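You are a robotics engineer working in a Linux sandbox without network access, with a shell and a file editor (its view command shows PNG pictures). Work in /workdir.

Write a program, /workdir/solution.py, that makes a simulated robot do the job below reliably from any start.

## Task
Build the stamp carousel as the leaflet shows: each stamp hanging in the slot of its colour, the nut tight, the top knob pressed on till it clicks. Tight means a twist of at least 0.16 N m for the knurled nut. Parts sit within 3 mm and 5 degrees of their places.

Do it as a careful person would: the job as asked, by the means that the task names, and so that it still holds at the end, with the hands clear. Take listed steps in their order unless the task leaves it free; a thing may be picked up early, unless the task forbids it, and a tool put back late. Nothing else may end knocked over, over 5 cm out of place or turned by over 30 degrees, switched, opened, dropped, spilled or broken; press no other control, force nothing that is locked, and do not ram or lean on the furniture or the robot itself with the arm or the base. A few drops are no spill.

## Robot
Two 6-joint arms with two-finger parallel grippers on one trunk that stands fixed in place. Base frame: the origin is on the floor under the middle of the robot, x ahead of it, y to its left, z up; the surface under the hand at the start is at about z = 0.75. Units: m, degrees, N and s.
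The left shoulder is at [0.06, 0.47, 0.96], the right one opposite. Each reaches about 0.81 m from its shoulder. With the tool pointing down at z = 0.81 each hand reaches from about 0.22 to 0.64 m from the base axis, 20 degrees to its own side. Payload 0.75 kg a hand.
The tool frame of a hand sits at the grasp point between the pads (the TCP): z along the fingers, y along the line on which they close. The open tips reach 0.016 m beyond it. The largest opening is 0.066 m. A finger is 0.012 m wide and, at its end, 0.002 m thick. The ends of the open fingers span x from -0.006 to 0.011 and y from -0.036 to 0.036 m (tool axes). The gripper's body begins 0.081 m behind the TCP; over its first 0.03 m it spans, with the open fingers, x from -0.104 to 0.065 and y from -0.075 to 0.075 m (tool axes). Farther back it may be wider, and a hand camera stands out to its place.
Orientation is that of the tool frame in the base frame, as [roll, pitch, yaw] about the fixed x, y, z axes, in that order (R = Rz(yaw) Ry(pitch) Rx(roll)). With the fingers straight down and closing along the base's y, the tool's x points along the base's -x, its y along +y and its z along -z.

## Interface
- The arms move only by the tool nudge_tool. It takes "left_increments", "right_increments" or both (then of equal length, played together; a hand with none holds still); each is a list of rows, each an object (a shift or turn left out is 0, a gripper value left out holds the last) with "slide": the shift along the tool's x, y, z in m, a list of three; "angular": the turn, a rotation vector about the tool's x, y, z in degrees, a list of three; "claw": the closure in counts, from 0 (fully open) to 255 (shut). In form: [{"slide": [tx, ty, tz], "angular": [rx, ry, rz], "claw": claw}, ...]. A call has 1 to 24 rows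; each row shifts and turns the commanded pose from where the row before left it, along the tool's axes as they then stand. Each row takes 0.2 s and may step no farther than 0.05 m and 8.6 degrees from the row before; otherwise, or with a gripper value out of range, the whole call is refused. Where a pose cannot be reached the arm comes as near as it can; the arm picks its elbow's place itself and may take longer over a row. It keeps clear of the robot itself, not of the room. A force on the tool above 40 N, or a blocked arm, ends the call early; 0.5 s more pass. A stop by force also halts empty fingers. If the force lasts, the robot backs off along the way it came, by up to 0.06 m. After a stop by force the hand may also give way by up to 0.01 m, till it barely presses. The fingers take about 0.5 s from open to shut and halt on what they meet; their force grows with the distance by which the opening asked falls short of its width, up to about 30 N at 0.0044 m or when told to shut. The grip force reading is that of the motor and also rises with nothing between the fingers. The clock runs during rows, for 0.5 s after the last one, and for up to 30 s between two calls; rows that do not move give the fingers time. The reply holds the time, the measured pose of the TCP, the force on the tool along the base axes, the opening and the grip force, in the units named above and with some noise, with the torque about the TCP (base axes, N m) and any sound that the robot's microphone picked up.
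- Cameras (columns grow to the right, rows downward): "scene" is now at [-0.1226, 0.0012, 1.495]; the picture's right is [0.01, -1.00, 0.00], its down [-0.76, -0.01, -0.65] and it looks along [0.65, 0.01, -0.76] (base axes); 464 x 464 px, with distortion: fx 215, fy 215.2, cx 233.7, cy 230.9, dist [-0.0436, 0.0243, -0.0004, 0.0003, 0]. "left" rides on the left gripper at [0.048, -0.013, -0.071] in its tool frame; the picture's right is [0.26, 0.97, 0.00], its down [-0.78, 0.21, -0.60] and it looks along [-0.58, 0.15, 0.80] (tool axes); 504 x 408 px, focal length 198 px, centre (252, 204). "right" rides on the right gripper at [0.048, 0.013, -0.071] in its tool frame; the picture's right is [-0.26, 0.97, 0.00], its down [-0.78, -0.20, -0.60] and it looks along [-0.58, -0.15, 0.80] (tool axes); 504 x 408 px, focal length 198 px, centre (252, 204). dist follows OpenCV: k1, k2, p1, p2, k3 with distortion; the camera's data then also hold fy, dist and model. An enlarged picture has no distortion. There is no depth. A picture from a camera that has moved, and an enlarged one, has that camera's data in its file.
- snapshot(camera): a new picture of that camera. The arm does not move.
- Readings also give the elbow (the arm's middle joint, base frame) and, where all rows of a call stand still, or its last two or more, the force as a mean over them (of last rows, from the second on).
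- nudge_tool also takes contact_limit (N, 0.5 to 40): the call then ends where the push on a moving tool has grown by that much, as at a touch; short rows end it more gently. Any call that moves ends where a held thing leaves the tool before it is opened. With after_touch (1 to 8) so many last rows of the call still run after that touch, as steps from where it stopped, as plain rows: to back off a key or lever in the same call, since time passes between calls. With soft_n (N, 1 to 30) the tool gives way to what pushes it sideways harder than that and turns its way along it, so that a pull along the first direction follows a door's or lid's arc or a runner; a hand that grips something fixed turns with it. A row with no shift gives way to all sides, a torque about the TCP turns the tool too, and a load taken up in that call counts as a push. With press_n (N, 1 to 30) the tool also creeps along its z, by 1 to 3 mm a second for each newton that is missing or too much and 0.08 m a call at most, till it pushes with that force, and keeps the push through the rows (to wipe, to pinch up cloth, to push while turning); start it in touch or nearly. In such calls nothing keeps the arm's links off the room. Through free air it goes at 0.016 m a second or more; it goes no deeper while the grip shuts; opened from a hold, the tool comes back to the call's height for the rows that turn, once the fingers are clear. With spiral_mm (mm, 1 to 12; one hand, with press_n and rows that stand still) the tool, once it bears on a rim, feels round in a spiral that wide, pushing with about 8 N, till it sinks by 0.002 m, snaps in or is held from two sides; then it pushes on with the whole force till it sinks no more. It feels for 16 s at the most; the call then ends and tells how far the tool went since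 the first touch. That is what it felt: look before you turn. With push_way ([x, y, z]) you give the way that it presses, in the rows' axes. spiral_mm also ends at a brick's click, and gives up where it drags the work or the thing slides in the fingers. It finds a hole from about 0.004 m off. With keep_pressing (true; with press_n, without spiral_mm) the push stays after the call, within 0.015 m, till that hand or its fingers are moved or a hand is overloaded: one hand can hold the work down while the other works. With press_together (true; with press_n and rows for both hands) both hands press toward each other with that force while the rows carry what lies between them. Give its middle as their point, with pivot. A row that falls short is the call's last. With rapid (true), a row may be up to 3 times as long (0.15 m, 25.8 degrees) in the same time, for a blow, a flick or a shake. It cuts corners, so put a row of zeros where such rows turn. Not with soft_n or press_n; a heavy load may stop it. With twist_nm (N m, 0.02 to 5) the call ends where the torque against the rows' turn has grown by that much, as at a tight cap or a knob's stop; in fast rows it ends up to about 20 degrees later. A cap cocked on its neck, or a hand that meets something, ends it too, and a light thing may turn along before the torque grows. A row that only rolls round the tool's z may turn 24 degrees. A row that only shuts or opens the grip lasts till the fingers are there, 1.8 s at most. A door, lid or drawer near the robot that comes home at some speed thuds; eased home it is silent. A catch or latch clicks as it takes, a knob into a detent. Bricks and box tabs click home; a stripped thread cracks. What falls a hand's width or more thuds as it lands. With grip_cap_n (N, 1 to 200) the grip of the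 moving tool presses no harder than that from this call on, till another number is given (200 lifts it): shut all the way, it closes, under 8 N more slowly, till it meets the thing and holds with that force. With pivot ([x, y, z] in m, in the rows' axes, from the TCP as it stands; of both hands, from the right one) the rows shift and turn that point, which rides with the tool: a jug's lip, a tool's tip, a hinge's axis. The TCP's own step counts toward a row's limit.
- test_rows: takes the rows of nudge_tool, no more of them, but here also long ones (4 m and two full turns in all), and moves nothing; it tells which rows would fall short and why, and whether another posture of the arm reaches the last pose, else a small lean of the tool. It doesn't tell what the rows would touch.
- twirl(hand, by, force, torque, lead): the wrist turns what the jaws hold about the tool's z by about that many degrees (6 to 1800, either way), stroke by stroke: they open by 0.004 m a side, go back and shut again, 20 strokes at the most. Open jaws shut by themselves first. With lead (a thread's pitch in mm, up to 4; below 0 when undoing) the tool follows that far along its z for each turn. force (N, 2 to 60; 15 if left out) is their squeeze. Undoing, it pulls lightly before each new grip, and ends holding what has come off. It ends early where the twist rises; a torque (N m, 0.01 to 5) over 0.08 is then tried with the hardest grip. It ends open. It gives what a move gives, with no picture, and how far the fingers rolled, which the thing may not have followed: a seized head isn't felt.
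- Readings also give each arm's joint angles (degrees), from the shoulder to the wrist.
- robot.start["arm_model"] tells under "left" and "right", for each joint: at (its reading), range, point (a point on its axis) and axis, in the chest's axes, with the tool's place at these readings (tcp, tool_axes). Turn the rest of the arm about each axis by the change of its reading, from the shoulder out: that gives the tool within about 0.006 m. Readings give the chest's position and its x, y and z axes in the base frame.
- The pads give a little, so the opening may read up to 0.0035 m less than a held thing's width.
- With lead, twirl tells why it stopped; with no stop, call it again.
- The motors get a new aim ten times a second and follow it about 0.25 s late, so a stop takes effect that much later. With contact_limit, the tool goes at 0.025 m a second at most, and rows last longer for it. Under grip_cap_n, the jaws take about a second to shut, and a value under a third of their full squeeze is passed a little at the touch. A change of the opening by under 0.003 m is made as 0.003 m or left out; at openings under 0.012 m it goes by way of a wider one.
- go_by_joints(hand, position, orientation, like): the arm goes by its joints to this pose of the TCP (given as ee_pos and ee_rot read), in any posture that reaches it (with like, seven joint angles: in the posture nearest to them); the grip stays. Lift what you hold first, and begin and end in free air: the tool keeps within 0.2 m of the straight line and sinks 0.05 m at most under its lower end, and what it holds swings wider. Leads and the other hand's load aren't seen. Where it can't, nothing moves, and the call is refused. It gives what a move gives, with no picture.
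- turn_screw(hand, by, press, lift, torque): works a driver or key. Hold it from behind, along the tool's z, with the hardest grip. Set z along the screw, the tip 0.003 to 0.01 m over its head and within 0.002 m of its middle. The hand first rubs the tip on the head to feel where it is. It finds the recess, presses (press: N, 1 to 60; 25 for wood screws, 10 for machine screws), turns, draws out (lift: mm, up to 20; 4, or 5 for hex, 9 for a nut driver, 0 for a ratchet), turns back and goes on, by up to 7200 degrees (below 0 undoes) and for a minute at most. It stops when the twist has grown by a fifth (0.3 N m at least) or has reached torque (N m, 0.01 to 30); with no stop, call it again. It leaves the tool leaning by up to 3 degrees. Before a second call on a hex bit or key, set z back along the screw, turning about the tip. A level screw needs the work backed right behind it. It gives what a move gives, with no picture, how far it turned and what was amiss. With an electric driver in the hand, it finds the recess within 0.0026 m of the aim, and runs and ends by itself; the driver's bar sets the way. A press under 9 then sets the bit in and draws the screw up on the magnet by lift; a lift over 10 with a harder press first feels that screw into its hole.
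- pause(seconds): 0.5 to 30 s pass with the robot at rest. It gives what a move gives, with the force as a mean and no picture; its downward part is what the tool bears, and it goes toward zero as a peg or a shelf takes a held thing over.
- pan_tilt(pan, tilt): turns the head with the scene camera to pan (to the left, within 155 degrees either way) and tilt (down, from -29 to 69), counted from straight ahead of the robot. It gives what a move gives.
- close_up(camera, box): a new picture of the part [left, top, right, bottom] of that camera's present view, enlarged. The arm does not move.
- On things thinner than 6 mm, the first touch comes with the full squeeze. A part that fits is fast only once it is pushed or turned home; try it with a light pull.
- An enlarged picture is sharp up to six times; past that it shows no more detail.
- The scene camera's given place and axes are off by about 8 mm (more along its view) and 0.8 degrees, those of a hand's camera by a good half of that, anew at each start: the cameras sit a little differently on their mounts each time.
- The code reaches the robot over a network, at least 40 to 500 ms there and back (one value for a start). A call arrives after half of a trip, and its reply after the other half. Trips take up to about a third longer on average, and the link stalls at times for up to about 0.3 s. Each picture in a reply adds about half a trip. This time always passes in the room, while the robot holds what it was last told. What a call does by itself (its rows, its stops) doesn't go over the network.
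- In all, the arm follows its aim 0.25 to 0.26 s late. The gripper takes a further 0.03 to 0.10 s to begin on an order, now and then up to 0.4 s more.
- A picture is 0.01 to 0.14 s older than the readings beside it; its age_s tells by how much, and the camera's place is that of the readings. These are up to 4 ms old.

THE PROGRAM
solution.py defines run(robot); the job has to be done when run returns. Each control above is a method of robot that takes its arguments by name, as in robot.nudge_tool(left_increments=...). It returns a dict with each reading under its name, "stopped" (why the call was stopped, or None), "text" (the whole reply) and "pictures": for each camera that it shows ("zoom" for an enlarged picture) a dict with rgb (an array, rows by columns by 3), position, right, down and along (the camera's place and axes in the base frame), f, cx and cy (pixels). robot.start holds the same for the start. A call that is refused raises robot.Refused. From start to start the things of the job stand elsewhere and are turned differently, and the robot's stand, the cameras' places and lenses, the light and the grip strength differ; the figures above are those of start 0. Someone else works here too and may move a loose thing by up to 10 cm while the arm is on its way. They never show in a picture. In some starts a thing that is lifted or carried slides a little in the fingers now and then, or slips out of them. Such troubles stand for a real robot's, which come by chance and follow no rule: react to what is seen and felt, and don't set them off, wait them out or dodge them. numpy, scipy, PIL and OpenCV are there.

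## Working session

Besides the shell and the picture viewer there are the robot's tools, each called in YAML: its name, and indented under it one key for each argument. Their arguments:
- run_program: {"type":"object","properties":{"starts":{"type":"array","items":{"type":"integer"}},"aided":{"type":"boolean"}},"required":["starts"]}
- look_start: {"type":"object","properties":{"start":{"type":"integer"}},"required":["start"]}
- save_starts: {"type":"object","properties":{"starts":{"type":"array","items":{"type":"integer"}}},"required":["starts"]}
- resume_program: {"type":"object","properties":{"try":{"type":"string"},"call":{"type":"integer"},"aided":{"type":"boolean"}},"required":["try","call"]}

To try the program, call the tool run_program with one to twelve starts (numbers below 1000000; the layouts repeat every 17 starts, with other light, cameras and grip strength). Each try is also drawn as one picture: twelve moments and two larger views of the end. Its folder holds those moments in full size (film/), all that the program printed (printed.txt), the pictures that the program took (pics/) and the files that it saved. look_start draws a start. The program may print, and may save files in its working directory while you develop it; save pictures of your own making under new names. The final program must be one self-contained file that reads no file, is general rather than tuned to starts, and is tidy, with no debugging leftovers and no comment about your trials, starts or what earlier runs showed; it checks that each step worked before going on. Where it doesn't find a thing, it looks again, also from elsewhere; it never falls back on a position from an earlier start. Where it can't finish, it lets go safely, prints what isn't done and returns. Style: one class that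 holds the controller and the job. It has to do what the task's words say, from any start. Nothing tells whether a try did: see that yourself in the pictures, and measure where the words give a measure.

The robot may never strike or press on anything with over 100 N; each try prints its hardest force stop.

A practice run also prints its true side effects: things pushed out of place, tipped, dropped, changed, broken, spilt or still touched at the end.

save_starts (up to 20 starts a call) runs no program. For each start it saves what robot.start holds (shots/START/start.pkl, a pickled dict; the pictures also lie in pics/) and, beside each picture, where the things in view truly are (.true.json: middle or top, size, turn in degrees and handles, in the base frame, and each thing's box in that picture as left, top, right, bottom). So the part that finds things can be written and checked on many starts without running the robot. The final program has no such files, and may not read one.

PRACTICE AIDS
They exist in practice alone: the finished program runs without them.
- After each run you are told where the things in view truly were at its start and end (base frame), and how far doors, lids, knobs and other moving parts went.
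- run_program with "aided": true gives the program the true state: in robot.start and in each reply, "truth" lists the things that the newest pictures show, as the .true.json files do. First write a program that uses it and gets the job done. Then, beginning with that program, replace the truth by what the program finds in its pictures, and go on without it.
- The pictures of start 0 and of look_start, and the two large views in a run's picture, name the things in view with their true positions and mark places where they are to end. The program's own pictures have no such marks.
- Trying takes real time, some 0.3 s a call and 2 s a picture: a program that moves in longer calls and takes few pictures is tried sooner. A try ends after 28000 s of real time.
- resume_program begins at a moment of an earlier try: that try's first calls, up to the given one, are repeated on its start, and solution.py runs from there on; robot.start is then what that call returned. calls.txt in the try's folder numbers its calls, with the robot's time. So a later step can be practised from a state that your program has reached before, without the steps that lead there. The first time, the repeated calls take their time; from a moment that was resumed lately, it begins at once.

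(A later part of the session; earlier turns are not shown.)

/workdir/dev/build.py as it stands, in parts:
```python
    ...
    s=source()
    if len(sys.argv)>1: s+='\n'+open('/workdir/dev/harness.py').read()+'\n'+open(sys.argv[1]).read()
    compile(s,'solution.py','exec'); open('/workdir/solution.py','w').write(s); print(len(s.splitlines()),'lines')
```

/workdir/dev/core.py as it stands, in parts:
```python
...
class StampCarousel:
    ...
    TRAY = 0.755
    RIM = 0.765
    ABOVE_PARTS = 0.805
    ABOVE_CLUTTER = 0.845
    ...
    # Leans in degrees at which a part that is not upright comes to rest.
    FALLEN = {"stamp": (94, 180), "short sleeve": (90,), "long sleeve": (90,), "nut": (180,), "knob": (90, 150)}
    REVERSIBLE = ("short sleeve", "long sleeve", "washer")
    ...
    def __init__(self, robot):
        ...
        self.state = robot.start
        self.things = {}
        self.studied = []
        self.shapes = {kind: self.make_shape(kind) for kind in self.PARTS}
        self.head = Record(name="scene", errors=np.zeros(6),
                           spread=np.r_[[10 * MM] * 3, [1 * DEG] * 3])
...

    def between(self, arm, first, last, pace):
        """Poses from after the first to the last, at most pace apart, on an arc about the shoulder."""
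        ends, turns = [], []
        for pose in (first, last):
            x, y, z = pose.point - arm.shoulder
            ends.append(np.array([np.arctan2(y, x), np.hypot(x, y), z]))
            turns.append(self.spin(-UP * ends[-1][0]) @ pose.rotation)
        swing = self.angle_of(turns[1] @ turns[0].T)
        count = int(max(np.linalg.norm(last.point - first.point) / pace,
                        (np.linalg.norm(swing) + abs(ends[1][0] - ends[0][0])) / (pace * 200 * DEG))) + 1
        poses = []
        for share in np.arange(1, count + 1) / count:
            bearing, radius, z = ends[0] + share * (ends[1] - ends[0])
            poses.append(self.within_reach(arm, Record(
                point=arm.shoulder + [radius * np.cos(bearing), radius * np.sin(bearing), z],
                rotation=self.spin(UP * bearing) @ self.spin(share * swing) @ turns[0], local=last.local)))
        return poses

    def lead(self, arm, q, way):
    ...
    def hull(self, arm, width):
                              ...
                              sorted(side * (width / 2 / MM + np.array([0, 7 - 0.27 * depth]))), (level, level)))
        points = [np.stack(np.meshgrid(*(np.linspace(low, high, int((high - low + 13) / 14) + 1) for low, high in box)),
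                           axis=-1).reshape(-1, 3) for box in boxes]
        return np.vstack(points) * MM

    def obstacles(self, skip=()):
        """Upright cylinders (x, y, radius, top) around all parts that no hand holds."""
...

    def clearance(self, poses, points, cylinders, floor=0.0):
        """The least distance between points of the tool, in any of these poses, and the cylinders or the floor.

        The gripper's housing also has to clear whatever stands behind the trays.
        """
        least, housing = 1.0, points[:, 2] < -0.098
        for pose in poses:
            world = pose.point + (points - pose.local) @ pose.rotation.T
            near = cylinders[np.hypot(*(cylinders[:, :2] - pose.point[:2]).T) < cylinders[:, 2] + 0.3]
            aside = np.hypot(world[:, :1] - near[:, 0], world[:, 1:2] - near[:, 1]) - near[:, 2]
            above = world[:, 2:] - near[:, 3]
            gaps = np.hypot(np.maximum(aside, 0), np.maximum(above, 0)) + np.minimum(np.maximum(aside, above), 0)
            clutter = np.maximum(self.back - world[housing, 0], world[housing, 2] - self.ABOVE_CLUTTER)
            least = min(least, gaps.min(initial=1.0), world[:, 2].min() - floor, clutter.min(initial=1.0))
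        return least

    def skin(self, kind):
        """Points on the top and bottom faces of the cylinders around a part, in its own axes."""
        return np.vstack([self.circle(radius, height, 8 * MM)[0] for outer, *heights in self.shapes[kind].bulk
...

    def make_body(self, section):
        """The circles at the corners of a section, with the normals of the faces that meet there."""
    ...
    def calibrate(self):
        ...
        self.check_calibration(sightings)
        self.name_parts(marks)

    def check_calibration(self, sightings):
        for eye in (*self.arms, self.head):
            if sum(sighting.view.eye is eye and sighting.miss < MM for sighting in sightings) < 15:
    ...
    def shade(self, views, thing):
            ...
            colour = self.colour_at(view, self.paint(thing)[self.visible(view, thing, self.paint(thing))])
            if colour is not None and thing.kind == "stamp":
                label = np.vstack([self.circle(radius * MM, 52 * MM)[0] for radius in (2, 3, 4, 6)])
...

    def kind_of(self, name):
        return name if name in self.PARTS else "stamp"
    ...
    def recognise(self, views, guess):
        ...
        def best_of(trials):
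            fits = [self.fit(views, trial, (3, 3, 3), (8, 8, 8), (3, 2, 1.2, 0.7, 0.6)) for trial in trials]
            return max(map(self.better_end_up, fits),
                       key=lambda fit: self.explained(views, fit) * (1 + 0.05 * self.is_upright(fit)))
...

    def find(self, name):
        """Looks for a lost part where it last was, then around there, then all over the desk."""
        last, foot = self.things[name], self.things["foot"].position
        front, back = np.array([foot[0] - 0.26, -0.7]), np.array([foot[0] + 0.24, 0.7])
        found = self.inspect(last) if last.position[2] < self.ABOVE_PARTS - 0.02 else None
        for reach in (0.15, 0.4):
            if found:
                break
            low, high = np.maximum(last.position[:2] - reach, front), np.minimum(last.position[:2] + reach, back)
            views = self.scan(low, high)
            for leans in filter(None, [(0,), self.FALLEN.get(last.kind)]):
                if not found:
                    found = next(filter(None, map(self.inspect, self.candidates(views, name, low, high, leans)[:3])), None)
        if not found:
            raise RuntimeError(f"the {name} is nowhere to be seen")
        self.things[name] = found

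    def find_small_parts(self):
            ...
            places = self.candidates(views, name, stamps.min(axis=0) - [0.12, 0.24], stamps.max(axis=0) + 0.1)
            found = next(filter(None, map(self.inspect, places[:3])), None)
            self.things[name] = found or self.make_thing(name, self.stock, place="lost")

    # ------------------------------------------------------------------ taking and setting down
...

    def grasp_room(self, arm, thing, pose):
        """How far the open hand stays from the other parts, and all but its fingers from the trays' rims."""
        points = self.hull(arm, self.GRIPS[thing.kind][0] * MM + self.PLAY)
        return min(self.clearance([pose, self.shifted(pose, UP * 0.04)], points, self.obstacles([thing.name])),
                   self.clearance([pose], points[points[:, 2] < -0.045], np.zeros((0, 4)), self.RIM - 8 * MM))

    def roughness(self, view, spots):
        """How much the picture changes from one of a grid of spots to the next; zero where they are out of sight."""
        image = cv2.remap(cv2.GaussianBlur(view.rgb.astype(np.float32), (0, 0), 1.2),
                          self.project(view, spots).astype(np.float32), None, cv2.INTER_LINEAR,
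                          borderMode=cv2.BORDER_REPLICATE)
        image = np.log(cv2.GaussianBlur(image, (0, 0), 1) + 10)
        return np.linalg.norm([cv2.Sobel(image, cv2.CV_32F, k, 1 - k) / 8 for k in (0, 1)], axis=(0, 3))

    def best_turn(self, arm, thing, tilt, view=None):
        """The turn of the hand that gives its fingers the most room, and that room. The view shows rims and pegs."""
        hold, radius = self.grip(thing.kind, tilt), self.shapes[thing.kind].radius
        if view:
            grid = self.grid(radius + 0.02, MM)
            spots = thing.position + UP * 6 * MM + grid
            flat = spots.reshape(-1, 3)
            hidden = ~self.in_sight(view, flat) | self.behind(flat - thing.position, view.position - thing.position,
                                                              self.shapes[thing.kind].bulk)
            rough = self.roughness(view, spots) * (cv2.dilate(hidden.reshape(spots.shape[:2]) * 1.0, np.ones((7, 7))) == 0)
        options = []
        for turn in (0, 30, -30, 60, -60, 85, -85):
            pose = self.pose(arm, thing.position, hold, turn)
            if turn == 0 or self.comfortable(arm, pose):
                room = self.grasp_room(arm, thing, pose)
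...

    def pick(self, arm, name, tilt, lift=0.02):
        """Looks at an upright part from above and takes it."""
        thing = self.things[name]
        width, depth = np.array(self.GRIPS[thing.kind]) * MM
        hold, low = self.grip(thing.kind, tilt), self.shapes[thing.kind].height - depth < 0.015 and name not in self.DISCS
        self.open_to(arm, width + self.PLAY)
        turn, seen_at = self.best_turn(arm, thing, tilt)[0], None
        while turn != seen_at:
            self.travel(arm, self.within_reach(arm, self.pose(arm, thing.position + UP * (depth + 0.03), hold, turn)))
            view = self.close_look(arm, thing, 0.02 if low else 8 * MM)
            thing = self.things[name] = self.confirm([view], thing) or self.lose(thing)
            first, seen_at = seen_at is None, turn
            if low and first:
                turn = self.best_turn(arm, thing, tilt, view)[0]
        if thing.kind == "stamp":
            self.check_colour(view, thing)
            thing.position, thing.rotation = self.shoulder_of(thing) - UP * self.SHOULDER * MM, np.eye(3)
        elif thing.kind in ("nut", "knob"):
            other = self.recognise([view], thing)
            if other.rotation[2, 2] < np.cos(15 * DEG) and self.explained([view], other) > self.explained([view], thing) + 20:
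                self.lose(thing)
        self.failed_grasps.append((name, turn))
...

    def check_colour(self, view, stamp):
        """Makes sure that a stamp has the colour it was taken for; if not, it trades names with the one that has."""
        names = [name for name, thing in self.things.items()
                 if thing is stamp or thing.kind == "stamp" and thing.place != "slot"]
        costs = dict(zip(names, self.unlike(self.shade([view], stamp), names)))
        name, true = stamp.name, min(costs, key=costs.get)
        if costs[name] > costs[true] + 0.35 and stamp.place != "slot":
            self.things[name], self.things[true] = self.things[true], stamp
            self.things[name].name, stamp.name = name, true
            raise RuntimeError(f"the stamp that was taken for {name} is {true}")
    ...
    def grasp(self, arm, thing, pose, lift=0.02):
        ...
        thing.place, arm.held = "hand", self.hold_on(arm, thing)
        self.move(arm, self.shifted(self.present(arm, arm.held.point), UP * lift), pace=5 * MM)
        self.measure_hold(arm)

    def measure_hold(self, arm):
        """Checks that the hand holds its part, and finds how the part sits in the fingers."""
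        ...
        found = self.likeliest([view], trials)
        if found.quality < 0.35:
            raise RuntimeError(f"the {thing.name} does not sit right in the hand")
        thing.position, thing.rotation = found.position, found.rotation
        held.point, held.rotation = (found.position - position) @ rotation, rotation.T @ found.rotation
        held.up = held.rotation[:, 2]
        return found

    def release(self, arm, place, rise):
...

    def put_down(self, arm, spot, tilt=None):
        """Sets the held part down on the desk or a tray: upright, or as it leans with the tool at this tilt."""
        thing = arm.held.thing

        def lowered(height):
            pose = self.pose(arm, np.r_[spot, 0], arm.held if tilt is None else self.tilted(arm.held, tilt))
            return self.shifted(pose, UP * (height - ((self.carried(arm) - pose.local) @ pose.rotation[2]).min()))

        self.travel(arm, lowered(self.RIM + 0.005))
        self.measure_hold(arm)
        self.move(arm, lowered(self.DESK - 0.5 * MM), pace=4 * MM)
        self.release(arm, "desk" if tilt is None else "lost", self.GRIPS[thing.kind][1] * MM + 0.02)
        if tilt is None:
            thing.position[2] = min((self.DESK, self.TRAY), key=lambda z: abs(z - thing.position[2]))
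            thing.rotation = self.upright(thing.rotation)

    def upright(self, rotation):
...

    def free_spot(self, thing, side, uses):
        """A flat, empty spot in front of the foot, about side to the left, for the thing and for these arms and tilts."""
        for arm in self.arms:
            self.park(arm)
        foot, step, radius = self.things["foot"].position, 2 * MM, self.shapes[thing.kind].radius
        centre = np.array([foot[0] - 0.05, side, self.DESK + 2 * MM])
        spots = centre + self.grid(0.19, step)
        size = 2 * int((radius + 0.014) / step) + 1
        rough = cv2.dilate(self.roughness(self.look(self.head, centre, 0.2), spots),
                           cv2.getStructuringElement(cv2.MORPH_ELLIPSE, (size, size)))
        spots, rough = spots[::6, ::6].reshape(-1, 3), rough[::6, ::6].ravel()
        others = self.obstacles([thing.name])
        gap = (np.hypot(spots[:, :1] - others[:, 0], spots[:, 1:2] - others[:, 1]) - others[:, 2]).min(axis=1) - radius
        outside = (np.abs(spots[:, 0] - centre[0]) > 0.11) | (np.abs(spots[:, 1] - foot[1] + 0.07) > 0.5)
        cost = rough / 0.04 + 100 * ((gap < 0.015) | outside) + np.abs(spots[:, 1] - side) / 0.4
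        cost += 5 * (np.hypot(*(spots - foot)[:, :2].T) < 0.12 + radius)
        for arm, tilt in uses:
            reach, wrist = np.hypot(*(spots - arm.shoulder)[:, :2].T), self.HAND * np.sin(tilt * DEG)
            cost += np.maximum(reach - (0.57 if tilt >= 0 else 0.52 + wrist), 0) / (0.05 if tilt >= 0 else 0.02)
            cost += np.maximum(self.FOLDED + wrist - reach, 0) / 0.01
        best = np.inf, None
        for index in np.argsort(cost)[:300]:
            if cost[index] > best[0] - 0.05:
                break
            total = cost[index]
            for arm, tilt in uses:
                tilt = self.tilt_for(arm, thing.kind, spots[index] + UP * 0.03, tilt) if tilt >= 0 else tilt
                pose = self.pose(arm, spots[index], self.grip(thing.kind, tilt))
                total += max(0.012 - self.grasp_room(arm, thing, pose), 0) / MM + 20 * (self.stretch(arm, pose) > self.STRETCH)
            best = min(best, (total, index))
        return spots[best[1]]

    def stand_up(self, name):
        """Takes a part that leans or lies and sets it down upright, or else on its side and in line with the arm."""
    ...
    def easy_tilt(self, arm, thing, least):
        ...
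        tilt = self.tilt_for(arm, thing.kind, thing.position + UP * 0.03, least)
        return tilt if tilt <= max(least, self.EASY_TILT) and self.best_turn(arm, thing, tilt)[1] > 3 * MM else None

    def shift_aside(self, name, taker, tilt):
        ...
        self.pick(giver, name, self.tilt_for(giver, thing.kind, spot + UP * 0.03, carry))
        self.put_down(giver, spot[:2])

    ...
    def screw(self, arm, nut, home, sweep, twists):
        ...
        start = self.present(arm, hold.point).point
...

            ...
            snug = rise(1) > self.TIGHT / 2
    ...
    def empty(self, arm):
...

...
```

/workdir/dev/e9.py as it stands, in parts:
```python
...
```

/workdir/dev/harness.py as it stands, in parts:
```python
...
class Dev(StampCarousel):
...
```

```bash
cd /workdir/dev; rm -rf src_bak3; cp -r src src_bak3; cat > p13.py <<'E'
from ed import *
# constants
sub('00_head.py','''    RIM = 0.765
''','''    RIM = 0.764
    WALL = 4 * MM
    TRAY_SIZE = np.array([104, 164]) * MM
    PEGS = np.array([(55, -95, 0), (1, -95, 0)]) * MM
    BASE_FRONT, BASE_TOP = 0.165, 0.89
''')
sub('00_head.py','''"nut": (180,), "knob": (90, 150)}''','''"washer": (90,), "nut": (90, 180),
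              "knob": (90, 150)}''')
sub('00_head.py','''        self.head = Record(name="scene"''','''        self.shapes["tray"] = self.make_tray()
        self.trays, self.pegs = [], []
        self.head = Record(name="scene"''')
sub('30_vision.py','''    def make_body(self, section):''','''    def make_tray(self):
        """A tray's shape: four lines along each side, with the normals of the faces that meet there."""
        lines, corner, top = [], np.r_[self.TRAY_SIZE, 0], self.RIM - self.DESK - MM / 2
        for out in np.array([(1.0, 0, 0), (-1, 0, 0), (0, 1, 0), (0, -1, 0)]):
            along = self.cross(UP, out)
            run = np.arange(8 * MM - abs(along @ corner), abs(along @ corner) - 7 * MM, 8 * MM)[:, None] * along
            for inset, height, *normals in ((0, 0, -UP, out), (0, top, out, UP), (self.WALL, top, UP, -out),
                                            (self.WALL, self.TRAY - self.DESK, -out, -UP)):
                lines.append((run + out * (corner - inset) + UP * height,
                              *(np.tile(way, (len(run), 1)) for way in (along, *normals)), np.zeros(len(run), bool)))
        body = Record(section=np.zeros((0, 2)), circles=[np.concatenate(part) for part in zip(*lines)])
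        return Record(bodies=[body], solids=[], bulk=[], curves=np.zeros((2, 0, 3)), radius=np.hypot(*corner[:2]), height=0)

    def make_body(self, section):''')
# motion
method('20_motion.py','between','''
    def between(self, arm, first, last, pace):
        """Poses from after the first to the last, at most pace apart, on an arc about the shoulder."""
        ends, down = [], np.diag([-1.0, 1, -1])
        for pose in (first, last):
            x, y, z = pose.point - arm.shoulder
            bearing = np.arctan2(y, x)
            ends.append(np.r_[bearing, np.hypot(x, y), z, self.angle_of(self.spin(-UP * bearing) @ pose.rotation @ down)])
        change, poses = ends[1] - ends[0], []
        count = int(max(np.linalg.norm(last.point - first.point) / pace,
                        (np.linalg.norm(change[3:]) + abs(change[0])) / (pace * 200 * DEG))) + 1
        for share in np.arange(1, count + 1) / count:
            bearing, radius, z, *turn = ends[0] + share * change
            poses.append(self.within_reach(arm, Record(
                point=arm.shoulder + [radius * np.cos(bearing), radius * np.sin(bearing), z],
                rotation=self.spin(UP * bearing) @ self.spin(turn) @ down, local=last.local)))
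        return poses
''')
sub('20_motion.py','''        points = [np.stack(np.meshgrid(*(np.linspace(low, high, int((high - low + 13) / 14) + 1) for low, high in box)),
                           axis=-1).reshape(-1, 3) for box in boxes]
        return np.vstack(points) * MM
''','''        lines = [[np.linspace(low, high, int(np.ceil((high - low) / (5 if box[2][0] > 0 else 14.5))) + 1)
                  for low, high in box] for box in boxes]
        return np.vstack([np.stack(np.meshgrid(*each), axis=-1).reshape(-1, 3) for each in lines]) * MM
''')
method('20_motion.py','obstacles','''
    def cylinders(self, thing):
        """Upright cylinders (x, y, radius, top) around a part."""
        radius, bottom, top = self.shapes[thing.kind].bulk.T
        axis = thing.rotation[:, 2]
        middle, half, lean = thing.position + np.outer((bottom + top) / 2, axis), (top - bottom) / 2, np.hypot(*axis[:2])
        return np.c_[middle[:, :2], radius + half * lean, middle[:, 2] + half * abs(axis[2]) + radius * lean]

    def obstacles(self, skip=None):
        """The cylinders around the pegs and all parts that no hand holds."""
        return np.vstack([np.zeros((0, 4)), *self.pegs, *(self.cylinders(thing) for name, thing in self.things.items()
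                                                          if name != skip and thing.place not in ("hand", "lost"))])

    def off_trays(self, points):
        """How far points lie outside the trays, seen from above; below zero inside."""
        return np.min([np.ones(points.shape[:-1])] + [
            (np.abs((points - tray.position) @ tray.rotation[:, :2]) - self.TRAY_SIZE).max(axis=-1)
            for tray in self.trays], axis=0)

    def level_at(self, points):
        return np.where(self.off_trays(points) < 0, self.TRAY, self.DESK)

    def gaps(self, points, cylinders):
        """How far points lie from each of the cylinders and, last, from the trays' rims, seen from above."""
        return np.c_[np.hypot(points[:, :1] - cylinders[:, 0], points[:, 1:2] - cylinders[:, 1]) - cylinders[:, 2],
                     np.abs(self.off_trays(points) + self.WALL / 2) - self.WALL / 2]
''')
method('20_motion.py','clearance','''
    def clearance(self, poses, points, cylinders, floor=0.0):
        """The least distance between points of the tool, in any of these poses, and the cylinders, rims or floor.

        The gripper's housing also has to clear the robot's base and whatever stands behind the trays.
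        """
        least, housing = 1.0, points[:, 2] < -0.098
        for pose in poses:
            world = pose.point + (points - pose.local) @ pose.rotation.T
            near = cylinders[np.hypot(*(cylinders[:, :2] - pose.point[:2]).T) < cylinders[:, 2] + 0.3]
            aside, above = self.gaps(world, near), world[:, 2:] - np.r_[near[:, 3], self.RIM]
            gaps = np.hypot(np.maximum(aside, 0), np.maximum(above, 0)) + np.minimum(np.maximum(aside, above), 0)
            x, _, z = world[housing].T
            least = min(least, gaps.min(), world[:, 2].min() - floor,
                        np.maximum(self.back - x, z - self.ABOVE_CLUTTER).min(),
                        np.maximum(x - self.BASE_FRONT, z - self.BASE_TOP).min())
        return least
''')
# survey
sub('50_survey.py','''        self.name_parts(marks)

''','''        self.name_parts(marks)
        self.find_trays()

''')
sub('50_survey.py','''    def kind_of(self, name):''','''    def find_trays(self):
        """Finds the tray under the stamps, which has two pegs, and the one under the discs."""
        scene = [view for view in self.survey if view.eye is self.head]
        for kinds in (("stamp",), self.DISCS):
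            middle = np.mean([thing.position for thing in self.things.values() if thing.kind in kinds], axis=0)
            tray = self.make_thing("tray", np.r_[middle[:2], self.DESK])
            tray = self.search(self.seeing(scene, tray, 3), tray, 0.08, 2 * MM, np.arange(-20, 21) * DEG)
            views = self.seeing(self.survey, tray, 40)[::2]
            tray = self.search(views, tray, 0.01, yaws=np.arange(-2, 2.1, 0.5) * DEG)
            tray = self.fit(views, tray, (3, 3, 0), (0, 0, 2), (1.2, 0.7))
            if tray.quality > 0.6:
                self.trays.append(tray)
                pegs = tray.position + self.PEGS @ tray.rotation.T
                self.pegs += [(x, y, 3 * MM, self.RIM + MM) for x, y, _ in pegs if "stamp" in kinds]

    def kind_of(self, name):''')
sub('50_survey.py','''if colour is not None and thing.kind == "stamp":''','''if colour is not None and thing.kind == "stamp" and thing.rotation[2, 2] > 0.7:''')
method('50_survey.py','better_end_up','''
    def flipped(self, thing):
        return Record(**{**vars(thing), "position": 2 * self.middle(thing) - thing.position,
                         "rotation": thing.rotation * [1, -1, -1]})

    def better_end_up(self, thing):
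        """Counts the upper end as the top of a part whose two ends are alike."""
        return self.flipped(thing) if thing.kind in self.REVERSIBLE and thing.rotation[2, 2] < 0 else thing

    def true_colour(self, views, stamp):
        """The colour that a loose stamp was taken for, unless it clearly has that of another loose one."""
        names = [name for name, thing in self.things.items()
                 if name == stamp.name or thing.kind == "stamp" and thing.place != "slot"]
        costs = self.unlike(self.shade(views, stamp), names) - 0.35 * (np.array(names) == stamp.name)
        return names[costs.argmin()]
''')
method('50_survey.py','inspect','''
    def inspect(self, guess, again=True):
        """Looks at a place from two sides. Returns the part as it is there, or None."""
        arm, views = self.nearer(guess.position), []
        self.open_to(arm, self.OPENING)
        for turn, tilt in ((40, 0), (-20, 15)):
            self.travel(arm, self.viewpoint(arm, self.middle(guess), tilt, turn, 0.09))
            views.append(self.close_look(arm, guess, 0.016))
        found = self.confirm(views, guess, tilt=3) if guess.kind in self.DISCS else self.recognise(views, guess)
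        if found is None or found.quality < 0.45:
            return None
        found.place = "desk"
        if again and np.linalg.norm(self.middle(found) - self.middle(guess)) > 0.012:
            return self.inspect(found, False)
        if guess.kind in self.DISCS:
            self.name_slots(views, found)
        elif guess.kind == "stamp":
            found.name = self.true_colour(views, found)
        if found.quality - self.mismatch(views, found) < 0.45:
            return None
        self.things[found.name] = found
        return found if found.name == guess.name else None
''')
sub('50_survey.py','''            raise RuntimeError(f"the {name} is nowhere to be seen")
        self.things[name] = found
''','''            raise RuntimeError(f"the {name} is nowhere to be seen")
''')
sub('50_survey.py','''            found = next(filter(None, map(self.inspect, places[:3])), None)
            self.things[name] = found or self.make_thing(name, self.stock, place="lost")
''','''            if not any(map(self.inspect, places[:3])):
                self.things[name] = self.make_thing(name, self.stock, place="lost")
''')
method('50_survey.py','find','''
    def find(self, name):
        """Looks for a lost part where it last was, then around there, then all over the desk."""
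        last, foot = self.things[name], self.things["foot"].position
        front, back = np.array([foot[0] - 0.26, -0.7]), np.array([foot[0] + 0.24, 0.7])
        if last.position[2] < self.ABOVE_PARTS - 0.02 and self.inspect(last):
            return
        for reach in (0.15, 0.4):
            low, high = np.maximum(last.position[:2] - reach, front), np.minimum(last.position[:2] + reach, back)
            views = self.scan(low, high)
            for leans in filter(None, [(0,), self.FALLEN.get(last.kind)]):
                if any(map(self.inspect, self.candidates(views, name, low, high, leans)[:3])):
                    return
        raise RuntimeError(f"the {name} is nowhere to be seen")
''')
# handling
method('60_handle.py','grasp_room','''
    def grasp_room(self, arm, thing, pose):
        """How far the hand stays from the other parts and the trays as it comes down and shuts."""
        width, cylinders = self.GRIPS[thing.kind][0] * MM, self.obstacles(thing.name)
        points = self.hull(arm, width + self.PLAY)
        return min(self.clearance([pose, self.shifted(pose, UP * 0.04)], points, cylinders),
                   self.clearance([pose], self.hull(arm, width + self.PLAY / 3), cylinders),
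                   self.clearance([pose], points[points[:, 2] < -0.045], cylinders[:0], self.TRAY + 2 * MM))

    def hindrance(self, arm, thing, pose):
        """What speaks against a grasp: too little room, and that one like it has failed."""
        angles = [np.linalg.norm(self.angle_of(pose.rotation @ rotation.T))
                  for name, rotation in self.failed_grasps if name == thing.name]
        return (max(8 - self.grasp_room(arm, thing, pose) / MM, 0) / 3) ** 2 + sum(
            max(5 - angle / (9 * DEG), 0) for angle in angles)

    @staticmethod
    def cheapest(options, extra):
        """The option with the least cost, counting an extra that is worked out only where it matters, or None."""
        least, best = np.inf, None
        for option in sorted(options, key=lambda option: option.cost):
            if option.cost > least - 0.05:
                break
            total = option.cost + extra(option)
            if total < least:
                least, best = total, option
        return best
''')
method('60_handle.py','best_turn','''
    def best_grasp(self, arm, thing, tilt):
        """The turn and the pose of the hand that give its fingers the most room at an upright part."""
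        hold = self.grip(thing.kind, tilt)
        options = [Record(turn=turn, cost=abs(turn) / 90, pose=self.pose(arm, thing.position, hold, turn))
                   for turn in range(-90, 91, 15)]
        return self.cheapest(options, lambda option: np.inf if option.turn and not self.comfortable(arm, option.pose)
                             else self.hindrance(arm, thing, option.pose))
''')
method('60_handle.py','pick','''
    def pick(self, arm, name, tilt, lift=0.02):
        """Looks at an upright part from above and takes it."""
        thing = self.things[name]
        width, depth = np.array(self.GRIPS[thing.kind]) * MM
        best = self.best_grasp(arm, thing, tilt)
        self.open_to(arm, width + self.PLAY)
        self.travel(arm, self.within_reach(arm, self.shifted(best.pose, UP * (depth + 0.03))))
        view = self.close_look(arm, thing, 0.02 if thing.kind in ("washer", "nut", "knob") else 8 * MM)
        thing = self.things[name] = self.confirm([view], thing) or self.lose(thing)
        if thing.kind == "stamp":
            self.check_colour(view, thing)
            thing.position, thing.rotation = self.shoulder_of(thing) - UP * self.SHOULDER * MM, np.eye(3)
        elif thing.kind in ("nut", "knob"):
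            other = self.recognise([view], thing)
            if other.rotation[2, 2] < np.cos(15 * DEG) and self.explained([view], other) > self.explained([view], thing) + 20:
                self.lose(thing)
        self.failed_grasps.append((name, best.pose.rotation))
        self.grasp(arm, thing, self.pose(arm, thing.position, self.grip(thing.kind, tilt), best.turn), lift)
        self.failed_grasps.pop()
''')
method('60_handle.py','check_colour','''
    def check_colour(self, view, stamp):
        """Makes sure that a stamp has the colour it was taken for; if not, it trades names with the one that has."""
        name, true = stamp.name, self.true_colour([view], stamp)
        if true != name and stamp.place != "slot":
            self.things[name], self.things[true] = self.things[true], stamp
            self.things[name].name, stamp.name = name, true
            raise RuntimeError(f"the stamp that was taken for {name} is {true}")
''')
sub('60_handle.py','''lift), pace=5 * MM)
        self.measure_hold(arm)
''','''lift), pace=5 * MM)
        self.measure_hold(arm, needed=False)
''')
sub('60_handle.py','''    def measure_hold(self, arm):''','''    def measure_hold(self, arm, needed=True):''')
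sub('60_handle.py','''        if found.quality < 0.35:
            raise RuntimeError(f"the {thing.name} does not sit right in the hand")
        thing.position, thing.rotation = found.position, found.rotation
        held.point, held.rotation = (found.position - position) @ rotation, rotation.T @ found.rotation
        held.up = held.rotation[:, 2]
        return found
''','''        if found.quality > 0.35:
            thing.position, thing.rotation = found.position, found.rotation
            held.point, held.rotation = (found.position - position) @ rotation, rotation.T @ found.rotation
            held.up = held.rotation[:, 2]
        elif needed:
            raise RuntimeError(f"the {thing.name} does not sit right in the hand")
        return found
''')
method('60_handle.py','put_down','''
    def put_down(self, arm, spot, tilt=None):
        """Sets the held part down at a spot: upright, or as it leans with the tool at this tilt."""
        thing = arm.held.thing

        def lowered(height):
            pose = self.pose(arm, spot, arm.held if tilt is None else self.tilted(arm.held, tilt))
            return self.shifted(pose, UP * (height - spot[2] - ((self.carried(arm) - pose.local) @ pose.rotation[2]).min()))

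        self.travel(arm, lowered(self.RIM + 0.006))
        self.measure_hold(arm, needed=False)
        self.move(arm, lowered(spot[2] - 1.5 * MM), pace=4 * MM)
        self.release(arm, "desk" if tilt is None else "lost", self.GRIPS[thing.kind][1] * MM + 0.02)
        if tilt is None:
            thing.position[2], thing.rotation = spot[2], self.upright(thing.rotation)
''')
method('60_handle.py','free_spot','''
    def free_spot(self, thing, side, uses):
        """A flat, empty spot in front of the foot, about side to the left, for the thing and for these arms and tilts."""
        def hindrance(option):
            total = 0
            for arm, tilt in uses:
                tilt = self.tilt_for(arm, thing.kind, option.spot + UP * 0.03, tilt) if tilt >= 0 else tilt
                pose = self.pose(arm, option.spot, self.grip(thing.kind, tilt))
                total += max(0.012 - self.grasp_room(arm, thing, pose), 0) / MM + 20 * (self.stretch(arm, pose) > self.STRETCH)
            return total

        for arm in self.arms:
            self.park(arm)
        foot, step, radius = self.things["foot"].position, 2 * MM, self.shapes[thing.kind].radius
        centre = np.array([foot[0] - 0.05, side, self.DESK + 2 * MM])
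        spots = centre + self.grid(0.19, step)
        size = 2 * int((radius + 0.014) / step) + 1
        rough = cv2.dilate(self.roughness(self.look(self.head, centre, 0.2), spots),
                           cv2.getStructuringElement(cv2.MORPH_ELLIPSE, (size, size)))
        spots, rough = spots[::6, ::6].reshape(-1, 3), rough[::6, ::6].ravel()
        spots[:, 2] = self.level_at(spots)
        crowded = self.gaps(spots, self.obstacles(thing.name)).min(axis=1) < radius + 0.015
        outside = (np.abs(spots[:, 0] - centre[0]) > 0.11) | (np.abs(spots[:, 1] - foot[1] + 0.07) > 0.5)
        cost = rough / 0.04 + 100 * (crowded | outside) + np.abs(spots[:, 1] - side) / 0.4
        cost += 5 * (np.hypot(*(spots - foot)[:, :2].T) < 0.12 + radius)
        for arm, tilt in uses:
            reach, wrist = np.hypot(*(spots - arm.shoulder)[:, :2].T), self.HAND * np.sin(tilt * DEG)
            cost += np.maximum(reach - (0.57 if tilt >= 0 else 0.52 + wrist), 0) / (0.05 if tilt >= 0 else 0.02)
            cost += np.maximum(self.FOLDED + wrist - reach, 0) / 0.01
        return self.cheapest([Record(cost=cost[k], spot=spots[k]) for k in np.argsort(cost)[:300]], hindrance).spot
''')
method('60_handle.py','stand_up','''
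    def fallen_grasps(self, arm, thing):
        """Ways to take a part that leans or lies, each with the tool's tilt at which it is then set down.

        If that cannot bring it upright, it is laid on its side in line with the arm.
        """
        axis, points = thing.rotation[:, 2], self.hull(arm, self.GRIPS[thing.kind][0] * MM + self.PLAY)
        lean, floor = np.degrees(np.arccos(np.clip(axis[2], -1, 1))), self.level_at(self.middle(thing)) + 1.5 * MM
        facing = np.angle(complex(*axis[:2]) / complex(*(thing.position - arm.shoulder)[:2]), deg=True)
        sides = [(1, facing), (-1, facing - np.copysign(180, facing))] if lean < 170 else product((1, -1), range(-60, 91, 30))
        for (sign, turn), tilt in product(sides, range(-35, 46, 5)):
            skew = tilt + sign * lean
            ending = np.clip(skew, -35, 45 + 280 * self.shapes[thing.kind].height)
            cost = abs(skew - 10) + abs(turn) / 10 + min(abs(skew - ending), 16) + 10 * (arm is not self.nearer(thing.position))
            endings = [ending]
            if abs(skew - ending) > 16:
                endings, cost = [np.clip(skew - np.copysign(90, skew), -35, 45), -35 if skew > 0 else 45], cost + 20
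            pose = self.pose(arm, thing.position, self.tilted(self.grip(thing.kind, skew), tilt), turn)
            rise = max(floor - pose.point[2] - ((points - pose.local) @ pose.rotation[2]).min(), 0)
            for aside in (0, 3, -3, 6, -6, 9, -9) if abs(turn) < 160 and rise < 5 * MM else ():
                yield Record(arm=arm, thing=thing, endings=endings, cost=cost / 10 + (aside / 5) ** 2,
                             pose=self.shifted(pose, UP * rise + pose.rotation[:, 1] * aside * MM))

    def stand_up(self, name):
        """Takes a part that leans or lies and sets it down upright, or else so that this can be done next."""
        thing = self.things[name]
        ends = [thing, self.flipped(thing)] if thing.kind in self.REVERSIBLE else [thing]
        best = self.cheapest([option for arm, end in product(self.arms, ends) for option in self.fallen_grasps(arm, end)],
                             lambda option: self.hindrance(option.arm, thing, option.pose)
                             if self.comfortable(option.arm, option.pose) else np.inf)
        if best is None:
            raise RuntimeError(f"the {name} lies out of reach")
        arm = best.arm
        spot = self.free_spot(thing, 0.6 * arm.shoulder[1], [(arm, int(tilt)) for tilt in best.endings])
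        self.failed_grasps.append((name, best.pose.rotation))
        self.open_to(arm, self.GRIPS[thing.kind][0] * MM + self.PLAY)
        self.travel(arm, self.within_reach(arm, self.shifted(best.pose, UP * 0.045)))
        found = self.things[name] = self.confirm([self.close_look(arm, thing)], best.thing, tilt=3) or self.lose(thing)
        self.grasp(arm, found, self.shifted(best.pose, (self.middle(found) - self.middle(thing)) * [1, 1, 0]))
        self.failed_grasps.pop()
        self.put_down(arm, spot, best.endings[0])
''')
sub('60_handle.py','''        return tilt if tilt <= max(least, self.EASY_TILT) and self.best_turn(arm, thing, tilt)[1] > 3 * MM else None
''','''        easy = tilt <= max(least, self.EASY_TILT) and self.grasp_room(arm, thing, self.best_grasp(arm, thing, tilt).pose) > 2 * MM
        return tilt if easy else None
''')
sub('60_handle.py','self.put_down(giver, spot[:2])','self.put_down(giver, spot)')
sub('70_job.py','self.put_down(arm, spot[:2], None','self.put_down(arm, spot, None')
sub('70_job.py','self.obstacles(set(self.things) - {name})[1:].T','self.cylinders(self.things[name]).T')
sub('70_job.py','-3 * MM, 3 * MM) * [1, 1, 0] - UP','-6 * MM, 6 * MM) * [1, 1, 0] - UP')
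sub('70_job.py','step = min(8 if snug else 25, turn + sweep)','step = min(4 if rise(1) >= self.TIGHT else 8 if snug else 15, turn + sweep)')
sub('70_job.py','        self.things = {}\n','        self.things, self.trays, self.pegs = {}, [], []\n')
E
python3 p13.py && python3 - <<'E'
import re
h=open('/workdir/dev/harness.py').read()
h=h.replace("def inspect(s,g):\n        n=len(s.seen); f=super().inspect(g); V=s.seen[n:]","def inspect(s,g,again=True):\n        f=super().inspect(g,again); V=s.seen[-2:]")
h=h.replace("def measure_hold(s,arm):","def measure_hold(s,arm,needed=True):").replace("super().measure_hold(arm)","super().measure_hold(arm,needed)")
h=h.replace("J.shapes={k:J.make_shape(k) for k in J.PARTS};","J.shapes={k:J.make_shape(k) for k in J.PARTS}; J.shapes['tray']=J.make_tray();")
h+='''def _ftr(s):
    StampCarousel.find_trays(s); log('TRAYS',[(t.position/MM,round(float(t.quality),2)) for t in s.trays])
Dev.find_trays=_ftr
def _gr(s,arm,thing,pose,*a):
    log('grasp',arm.name,thing.name,'room %.1f'%(s.grasp_room(arm,thing,pose)/MM),'z',pose.rotation[:,2]*100,'axis',thing.rotation[:,2]*100); return StampCarousel.grasp(s,arm,thing,pose,*a)
Dev.grasp=_gr
'''
open('/workdir/dev/harness.py','w').write(h)
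E
grep -n "best_turn\|obstacles(" src/*.py; cd ..; python3 dev/build.py dev/e9.py; cat dev/off.py; python3 -m pyflakes dev/core.py 2>&1 | head
```

```text
src/20_motion.py:206:    def obstacles(self, skip=None):
src/20_motion.py:257:        points, cylinders = self.carried(arm), self.obstacles()
src/50_survey.py:33:        points, cylinders = self.carried(arm), self.obstacles()
src/60_handle.py:25:        width, cylinders = self.GRIPS[thing.kind][0] * MM, self.obstacles(thing.name)
src/60_handle.py:198:        crowded = self.gaps(spots, self.obstacles(thing.name)).min(axis=1) < radius + 0.015
2119 lines
import sys,pickle,time,json,glob; sys.path.insert(0,'/workdir/dev')
import build; core=build.load()
from core import *
from PIL import Image
np.set_printoptions(suppress=True,precision=2,linewidth=220)
def old(run):
    """job and views from an early exploration run"""
    L=pickle.load(open(run+'/log.pkl','rb')); st=dict(L[0][2]); st['pictures']={}
    for c in('left','right','scene'):
        p=json.load(open(f'{run}/pics/000_{c}.json')); p={k:(np.array(v) if isinstance(v,list) else v) for k,v in p.items()}; p['rgb']=np.array(Image.open(f'{run}/pics/000_{c}.png').convert('RGB')); st['pictures'][c]=p
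    J=StampCarousel(Record(start=st)); V={}; T={}
    for l in L[1:]:
        for t in l[2].get('truth',[]): T[tuple(t['centre'])]=t
        if 'left_ee_pos' in l[2]:
            J.state=l[2]; [J.read(a) for a in J.arms]
        if l[0] in('snapshot','close_up'):
            p=dict(list(l[6].values())[0]); p['rgb']=np.array(Image.open(run+'/'+l[4]+'.png'))
            V[l[4]]=J.make_view({'left':J.left,'right':J.right,'scene':J.head}[l[1]['camera']],p)
    return J,V,list(T.values())
def draw(J,view,things,scale=1,gain=1.0,col=None):
    im=cv2.resize(np.clip(255*(view.rgb/255.)**gain,0,255).astype(np.uint8),None,fx=scale,fy=scale,interpolation=cv2.INTER_CUBIC)
    for t in things:
        P,_=J.contour(view,t); ok=J.in_sight(view,P); uv=J.project(view,P)*scale
        for (u,v),o in zip(uv,ok):
            if 0<=u<im.shape[1] and 0<=v<im.shape[0]: im[int(v):int(v)+1,int(u):int(u)+1]=(col or (0,255,0)) if o else (255,0,0)
        if ok.any() and getattr(t,'tag',None): u,v=uv[ok].min(0); cv2.putText(im,t.tag,(int(u),int(v)-2),0,.35,(255,255,0))
    return im
def sheet(ims,cols,f='/workdir/pics/a.png'):
    h=max(i.shape[0] for i in ims); w=max(i.shape[1] for i in ims); o=np.zeros((h*((len(ims)+cols-1)//cols),w*cols,3),np.uint8)
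    for k,i in enumerate(ims): o[k//cols*h:k//cols*h+i.shape[0],k%cols*w:k%cols*w+i.shape[1]]=i
    Image.fromarray(o).save(f)
def calls(run):
    out=[]; f=open(run+'/calls.pkl','rb')
    while True:
        try: out.append(pickle.load(f))
        except EOFError: return out
def decode(r):
    r=dict(r); r['pictures']={c:{k:(cv2.imdecode(v,cv2.IMREAD_UNCHANGED) if k=='rgb' else v) for k,v in p.items()} for c,p in r.get('pictures',{}).items()}
    return r
def replay(run):
    L=calls(run); J=StampCarousel(Record(start=decode(L[0][2]),Refused=OSError)); V=[]; T={}
    for i,(n,kw,r) in enumerate(L[1:]):
        for t in r.get('truth',[]): T[tuple(t['centre'])]=t
        if 'left_ee_pos' in r: J.state=r; [J.read(a) for a in J.arms]
        if n in('snapshot','close_up') and 'refused' not in r:
            V.append(J.make_view({'left':J.left,'right':J.right,'scene':J.head}[kw['camera']],list(decode(r)['pictures'].values())[0])); V[-1].n=i+1; V[-1].zoom=n=='close_up'
    return J,V,list(T.values())
def crop(J,view,point,size,things=(),px=250,gain=.8):
    d=(point-view.position)@view.rotation[:,2]; r=size*view.f/d; c=J.project(view,point); k=px/(2*r)
    M=np.array([[k,0,px/2-k*(c[0]-.5)-.5],[0,k,px/2-k*(c[1]-.5)-.5]])
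    im=cv2.warpAffine(view.rgb,M,(px,px),flags=cv2.INTER_CUBIC); im=(255*(im/255.)**gain).astype(np.uint8)
    for t in things:
        P,_=J.contour(view,t); ok=J.in_sight(view,P); uv=(J.project(view,P)-c)*k+px/2
        for (u,v),o in zip(uv,ok):
            if 0<=u<px and 0<=v<px: im[int(v),int(u)]=(0,255,0) if o else (255,0,0)
    return im
def best_views(J,V,point,n):
    W=[v for v in V if J.in_sight(v,point[None])[0]]
    return sorted(W,key=lambda v:np.linalg.norm(point-v.position)/v.f)[:n]
def calibrated(run):
    J,V,T=replay(run); E,things,marks=pickle.load(open(run+'/cal.pkl','rb'))
    for a,e in zip(J.arms+[J.head],E): a.errors=e
    for v in V: J.place_camera(v)
    J.things=things
    for m in marks:
        if m.kind=='cap': m.owner.position=m.position-UP*.052
    return J,V,T,marks
def resumed(run,state):
    """job with the calibration and things of a checkpoint, and all views of the run"""
    J,V,T=replay(run); d=pickle.load(open(f'{run}/state_{state:04d}.pkl','rb'))
    for a,b in zip(J.arms+[J.head],d['arms']+[d['head']]): a.errors=b.errors
    for v in V: J.place_camera(v)
    J.things=d['things']; return J,V,T
python3.13: No module named pyflakes
```

```bash
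cd /workdir/dev; cat > t53.py <<'E'
from off import *
from rp import full
S=pickle.load(open('surveys.pkl','rb'))
J=StampCarousel.__new__(StampCarousel); J.shapes={k:J.make_shape(k) for k in J.PARTS}; J.head=None; J.studied=[]
label = np.vstack([J.circle(radius * MM, 52 * MM)[0] for radius in (2, 3, 4, 6)])
for run,th,V in S:
    V=[full(v) for v in V]; J.things=th; hand=[v for v in V if v.eye]; out=[]
    for grp in ([v for v in V if v.eye is None],hand[:len(hand)//2],hand[len(hand)//2:]):
        W=[J.colour_at(v,t.position+label,85) for v in grp for t in th.values() if t.kind=='stamp']; W=np.array([w for w in W if w is not None])
        out.append('%s ±%.0f'%(np.median(W,axis=0).round(),(np.percentile(W[:,1],84)-np.percentile(W[:,1],16))/2))
    print(run,*out)
E
OMP_NUM_THREADS=1 python3 t53.py; cd ..; grep -h "inspect \|STANDS\|DROP\|FAILED" runs/034_start110/log.txt runs/034_start112/log.txt | cut -c1-170 | tail -70
```

```text
034_start102 [248. 255. 248.] ±14 [176. 168. 166.] ±15 [189. 188. 177.] ±31
034_start111 [228. 229. 220.] ±22 [143. 132. 134.] ±13 [169. 172. 166.] ±21
034_start114 [205. 208. 205.] ±19 [181. 168. 148.] ±30 [159. 157. 150.] ±39
034_start115 [233. 233. 226.] ±13 [147. 141. 135.] ±23 [189. 194. 199.] ±19
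034_start110 [211. 198. 180.] ±28 [161. 157. 142.] ±13 [185. 185. 171.] ±26
034_start112 [207. 208. 203.] ±12 [190. 182. 184.] ±9 [182. 181. 173.] ±37
033_start1 [236. 231. 225.] ±20 [178. 166. 168.] ±22 [173. 176. 173.] ±36
033_start2 [211. 198. 182.] ±17 [198. 186. 170.] ±41 [162. 155. 139.] ±33
033_start3 [248. 244. 236.] ±19 [172. 164. 158.] ±14 [179. 180. 172.] ±32
033_start5 [231. 222. 209.] ±18 [167. 162. 161.] ±11 [171. 170. 162.] ±34
033_start6 [229. 222. 208.] ±28 [196. 194. 183.] ±21 [173. 176. 168.] ±28
033_start7 [215. 203. 188.] ±20 [187. 185. 139.] ±82 [162. 152. 138.] ±25
033_start11 [168. 173. 166.] ±15 [152. 151. 142.] ±7 [171. 170. 162.] ±24
129 inspect red [ 318.  -326.4  800.7] NONE
147 inspect red [ 425.4 -218.5  780.9] NONE
189 inspect red [ 425.1 -218.6  781. ] NONE
194 inspect red [ 503.9 -253.1  765.2] NONE
203 inspect red [ 318.  -326.4  800.7] NONE
221 inspect red [ 425.  -218.1  781.1] NONE
263 inspect red [ 425.7 -218.6  780.8] NONE
268 inspect red [ 501.9 -251.   765.6] NONE
277 inspect red [ 318.  -326.4  800.7] NONE
295 inspect red [ 425.3 -218.2  780.9] NONE
337 inspect red [ 425.6 -218.5  780.9] NONE
346 inspect red [ 318.  -326.4  800.7] NONE
364 inspect red [ 425.5 -218.4  781. ] NONE
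406 inspect red [ 425.3 -218.5  780.9] NONE
411 inspect red [ 501.6 -252.5  766.4] NONE
411 FAILED red
422 DROP long sleeve [333.2  70.7 752. ]
436 inspect long sleeve [327.8  56.  801.8] NONE
457 inspect long sleeve [510.1  30.8 775. ] NONE
462 inspect long sleeve [310.   42.5 761.8] q0.80 m0.70 [311.7  43.9 757.9] 757.3 axis [63.7 77.1  2.2]
491 inspect long sleeve [505.6 417.4 781.9] q0.85 m0.84 [504.5 417.3 781.1] 756.0 axis [ -0.   0. 100.]
496 inspect long sleeve [504.5 417.3 781.1] q0.86 m0.85 [504.6 417.2 780.9] 755.8 axis [ -0.   0. 100.]
496 STANDS long sleeve True
509 DROP black [ 453.2 -159.9  752. ]
523 inspect black [ 452.7 -174.1  803.9] NONE
541 inspect black [ 423.7 -219.1  780.9] q0.85 m0.59 [ 423.7 -219.2  780.8] 754.8 axis [ -0.   0. 100.]
546 inspect black [ 423.7 -219.2  780.8] q0.85 m0.57 [ 423.7 -219.1  780.5] 754.5 axis [  0.  -0. 100.]
546 STANDS black True
558 DROP short sleeve [397.7 -15.2 752. ]
572 inspect short sleeve [389.4 -24.4 795.8] q0.83 m0.80 [378.4 -32.8 761.2] 759.8 axis [63.  77.3  8. ]
601 inspect short sleeve [ 341.9 -297.1  764.7] q0.69 m0.66 [ 342.2 -297.6  758.2] 758.0 axis [-87.5 -48.4   0.8]
623 inspect short sleeve [ 439.2 -425.6  757.6] q0.74 m0.72 [ 439.5 -425.6  758.2] 758.1 axis [99.4 10.9  0.2]
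647 inspect short sleeve [ 340.  -297.6  759.2] q0.75 m0.73 [ 340.3 -297.8  758.3] 758.1 axis [-84.7 -53.1   0.7]
671 inspect short sleeve [ 489.1 -390.2  757.5] q0.70 m0.69 [ 489.5 -390.6  757.2] 757.1 axis [-98.3 -18.3   0.1]
696 inspect short sleeve [ 438.9 -426.4  758. ] q0.72 m0.71 [ 439.3 -426.5  757.8] 757.6 axis [-99.3 -12.2   0.6]
719 inspect short sleeve [ 487.9 -392.1  758. ] q0.73 m0.72 [ 488.  -392.4  757.6] 757.5 axis [-98.3 -18.4   0.3]
740 inspect short sleeve [ 439.5 -425.7  757.5] q0.70 m0.69 [ 439.7 -425.9  757.9] 757.9 axis [-99.3 -11.9   0.1]
763 inspect short sleeve [ 488.9 -390.3  758.4] q0.71 m0.69 [ 489.6 -390.5  757.1] 757.0 axis [-98.5 -17.5   0.3]
784 inspect short sleeve [ 438.5 -426.2  757.3] q0.71 m0.70 [ 438.7 -426.3  757.8] 757.6 axis [-99.3 -11.5   0.5]
810 inspect short sleeve [ 487.4 -391.3  757. ] q0.71 m0.70 [ 487.5 -391.6  757.9] 757.8 axis [98.4 17.6  0.5]
831 inspect short sleeve [ 340.2 -295.7  758.9] q0.74 m0.71 [ 340.1 -296.1  758.5] 758.3 axis [-84.6 -53.3   1. ]
853 inspect short sleeve [ 500.5 -252.6  762.1] q0.64 m0.62 [ 500.3 -255.7  762.5] 762.3 axis [-89.7 -44.1   0.4]
877 inspect short sleeve [ 487.4 -390.4  757.3] q0.72 m0.70 [ 487.5 -390.7  757.7] 757.6 axis [-98.3 -18.3   0.3]
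898 inspect short sleeve [ 438.4 -425.   757.2] q0.72 m0.71 [ 438.7 -425.2  757.8] 757.7 axis [-99.4 -10.8   0.3]
924 inspect short sleeve [ 502.3 -344.4  759.9] q0.70 m0.69 [ 502.2 -344.8  758.2] 758.1 axis [96.4 26.7  0.2]
946 inspect short sleeve [ 351.6 -295.8  757.9] q0.71 m0.70 [ 352.  -296.3  758. ] 757.8 axis [86.1 50.8  0.9]
967 inspect short sleeve [ 342.6 -331.8  759.5] q0.74 m0.72 [ 343.6 -332.2  758.4] 758.2 axis [-89.9 -43.7   0.5]
988 inspect short sleeve [ 501.4 -251.6  762.3] q0.64 m0.62 [ 501.  -252.1  762.4] 762.1 axis [-89.8 -44.    1.1]
1014 inspect short sleeve [ 437.7 -425.9  757.1] q0.72 m0.71 [ 438.  -425.9  758.4] 758.2 axis [99.2 12.2  0.6]
1030 FAILED short sleeve
1042 DROP white [397.7 -23.4 752. ]
1056 inspect white [380.2 -23.8 799.4] NONE
1078 inspect white [372.9 -16.9 776. ] NONE
1086 inspect white [317.1  24.9 776. ] NONE
1094 inspect white [316.6 -31.1 776. ] NONE
1099 inspect white [485.2 -43.3 765.2] NONE
1107 inspect white [313.2  26.6 778.6] NONE
1115 inspect white [538.5 -23.  765.7] NONE
1159 inspect white [727.2 240.3 776. ] NONE
1167 inspect white [316.1 -31.3 776. ] NONE
1172 inspect white [ 723.2 -221.3  781. ] NONE
1180 inspect white [724.4  24.9 765.7] NONE
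1185 inspect white [532.6  16.6 765.8] q0.75 m0.49 [518.2  16.6 780.3] 754.3 axis [ -0.   0. 100.]
1190 inspect white [518.2  16.6 780.3] q0.80 m0.54 [518.3  16.5 780. ] 754.0 axis [ -0.   0. 100.]
1190 STANDS white True
1205 DROP knob [ 517.7 -324.1  752. ]
1218 inspect knob [ 513.2 -322.1  793.4] q0.83 m0.82 [ 510.9 -321.7  764.2] 754.0 axis [-58.   24.2  77.7]
1244 inspect knob [ 372.2 -340.   763.1] q0.74 m0.68 [ 373.2 -339.9  762.8] 749.7 axis [  0.  -0. 100.]
1249 inspect knob [ 373.2 -339.9  762.8] q0.72 m0.67 [ 373.6 -339.8  762.3] 749.3 axis [  0.   0. 100.]
1249 STANDS knob True
```

```bash
cd /workdir/dev; python3 - <<'E'
from ed import *
sub('50_survey.py','''        costs = self.unlike(self.shade(views, stamp), names) - 0.35 * (np.array(names) == stamp.name)
        return names[costs.argmin()]
''','''        costs = self.unlike(self.shade(views, stamp), names)
        costs[names.index(stamp.name)] -= 0.35 if stamp.rotation[2, 2] > 0.7 else 0.6
        return names[costs.argmin()]
''')
E
cd ..; python3 dev/build.py dev/e9.py
```

```text
2120 lines
```

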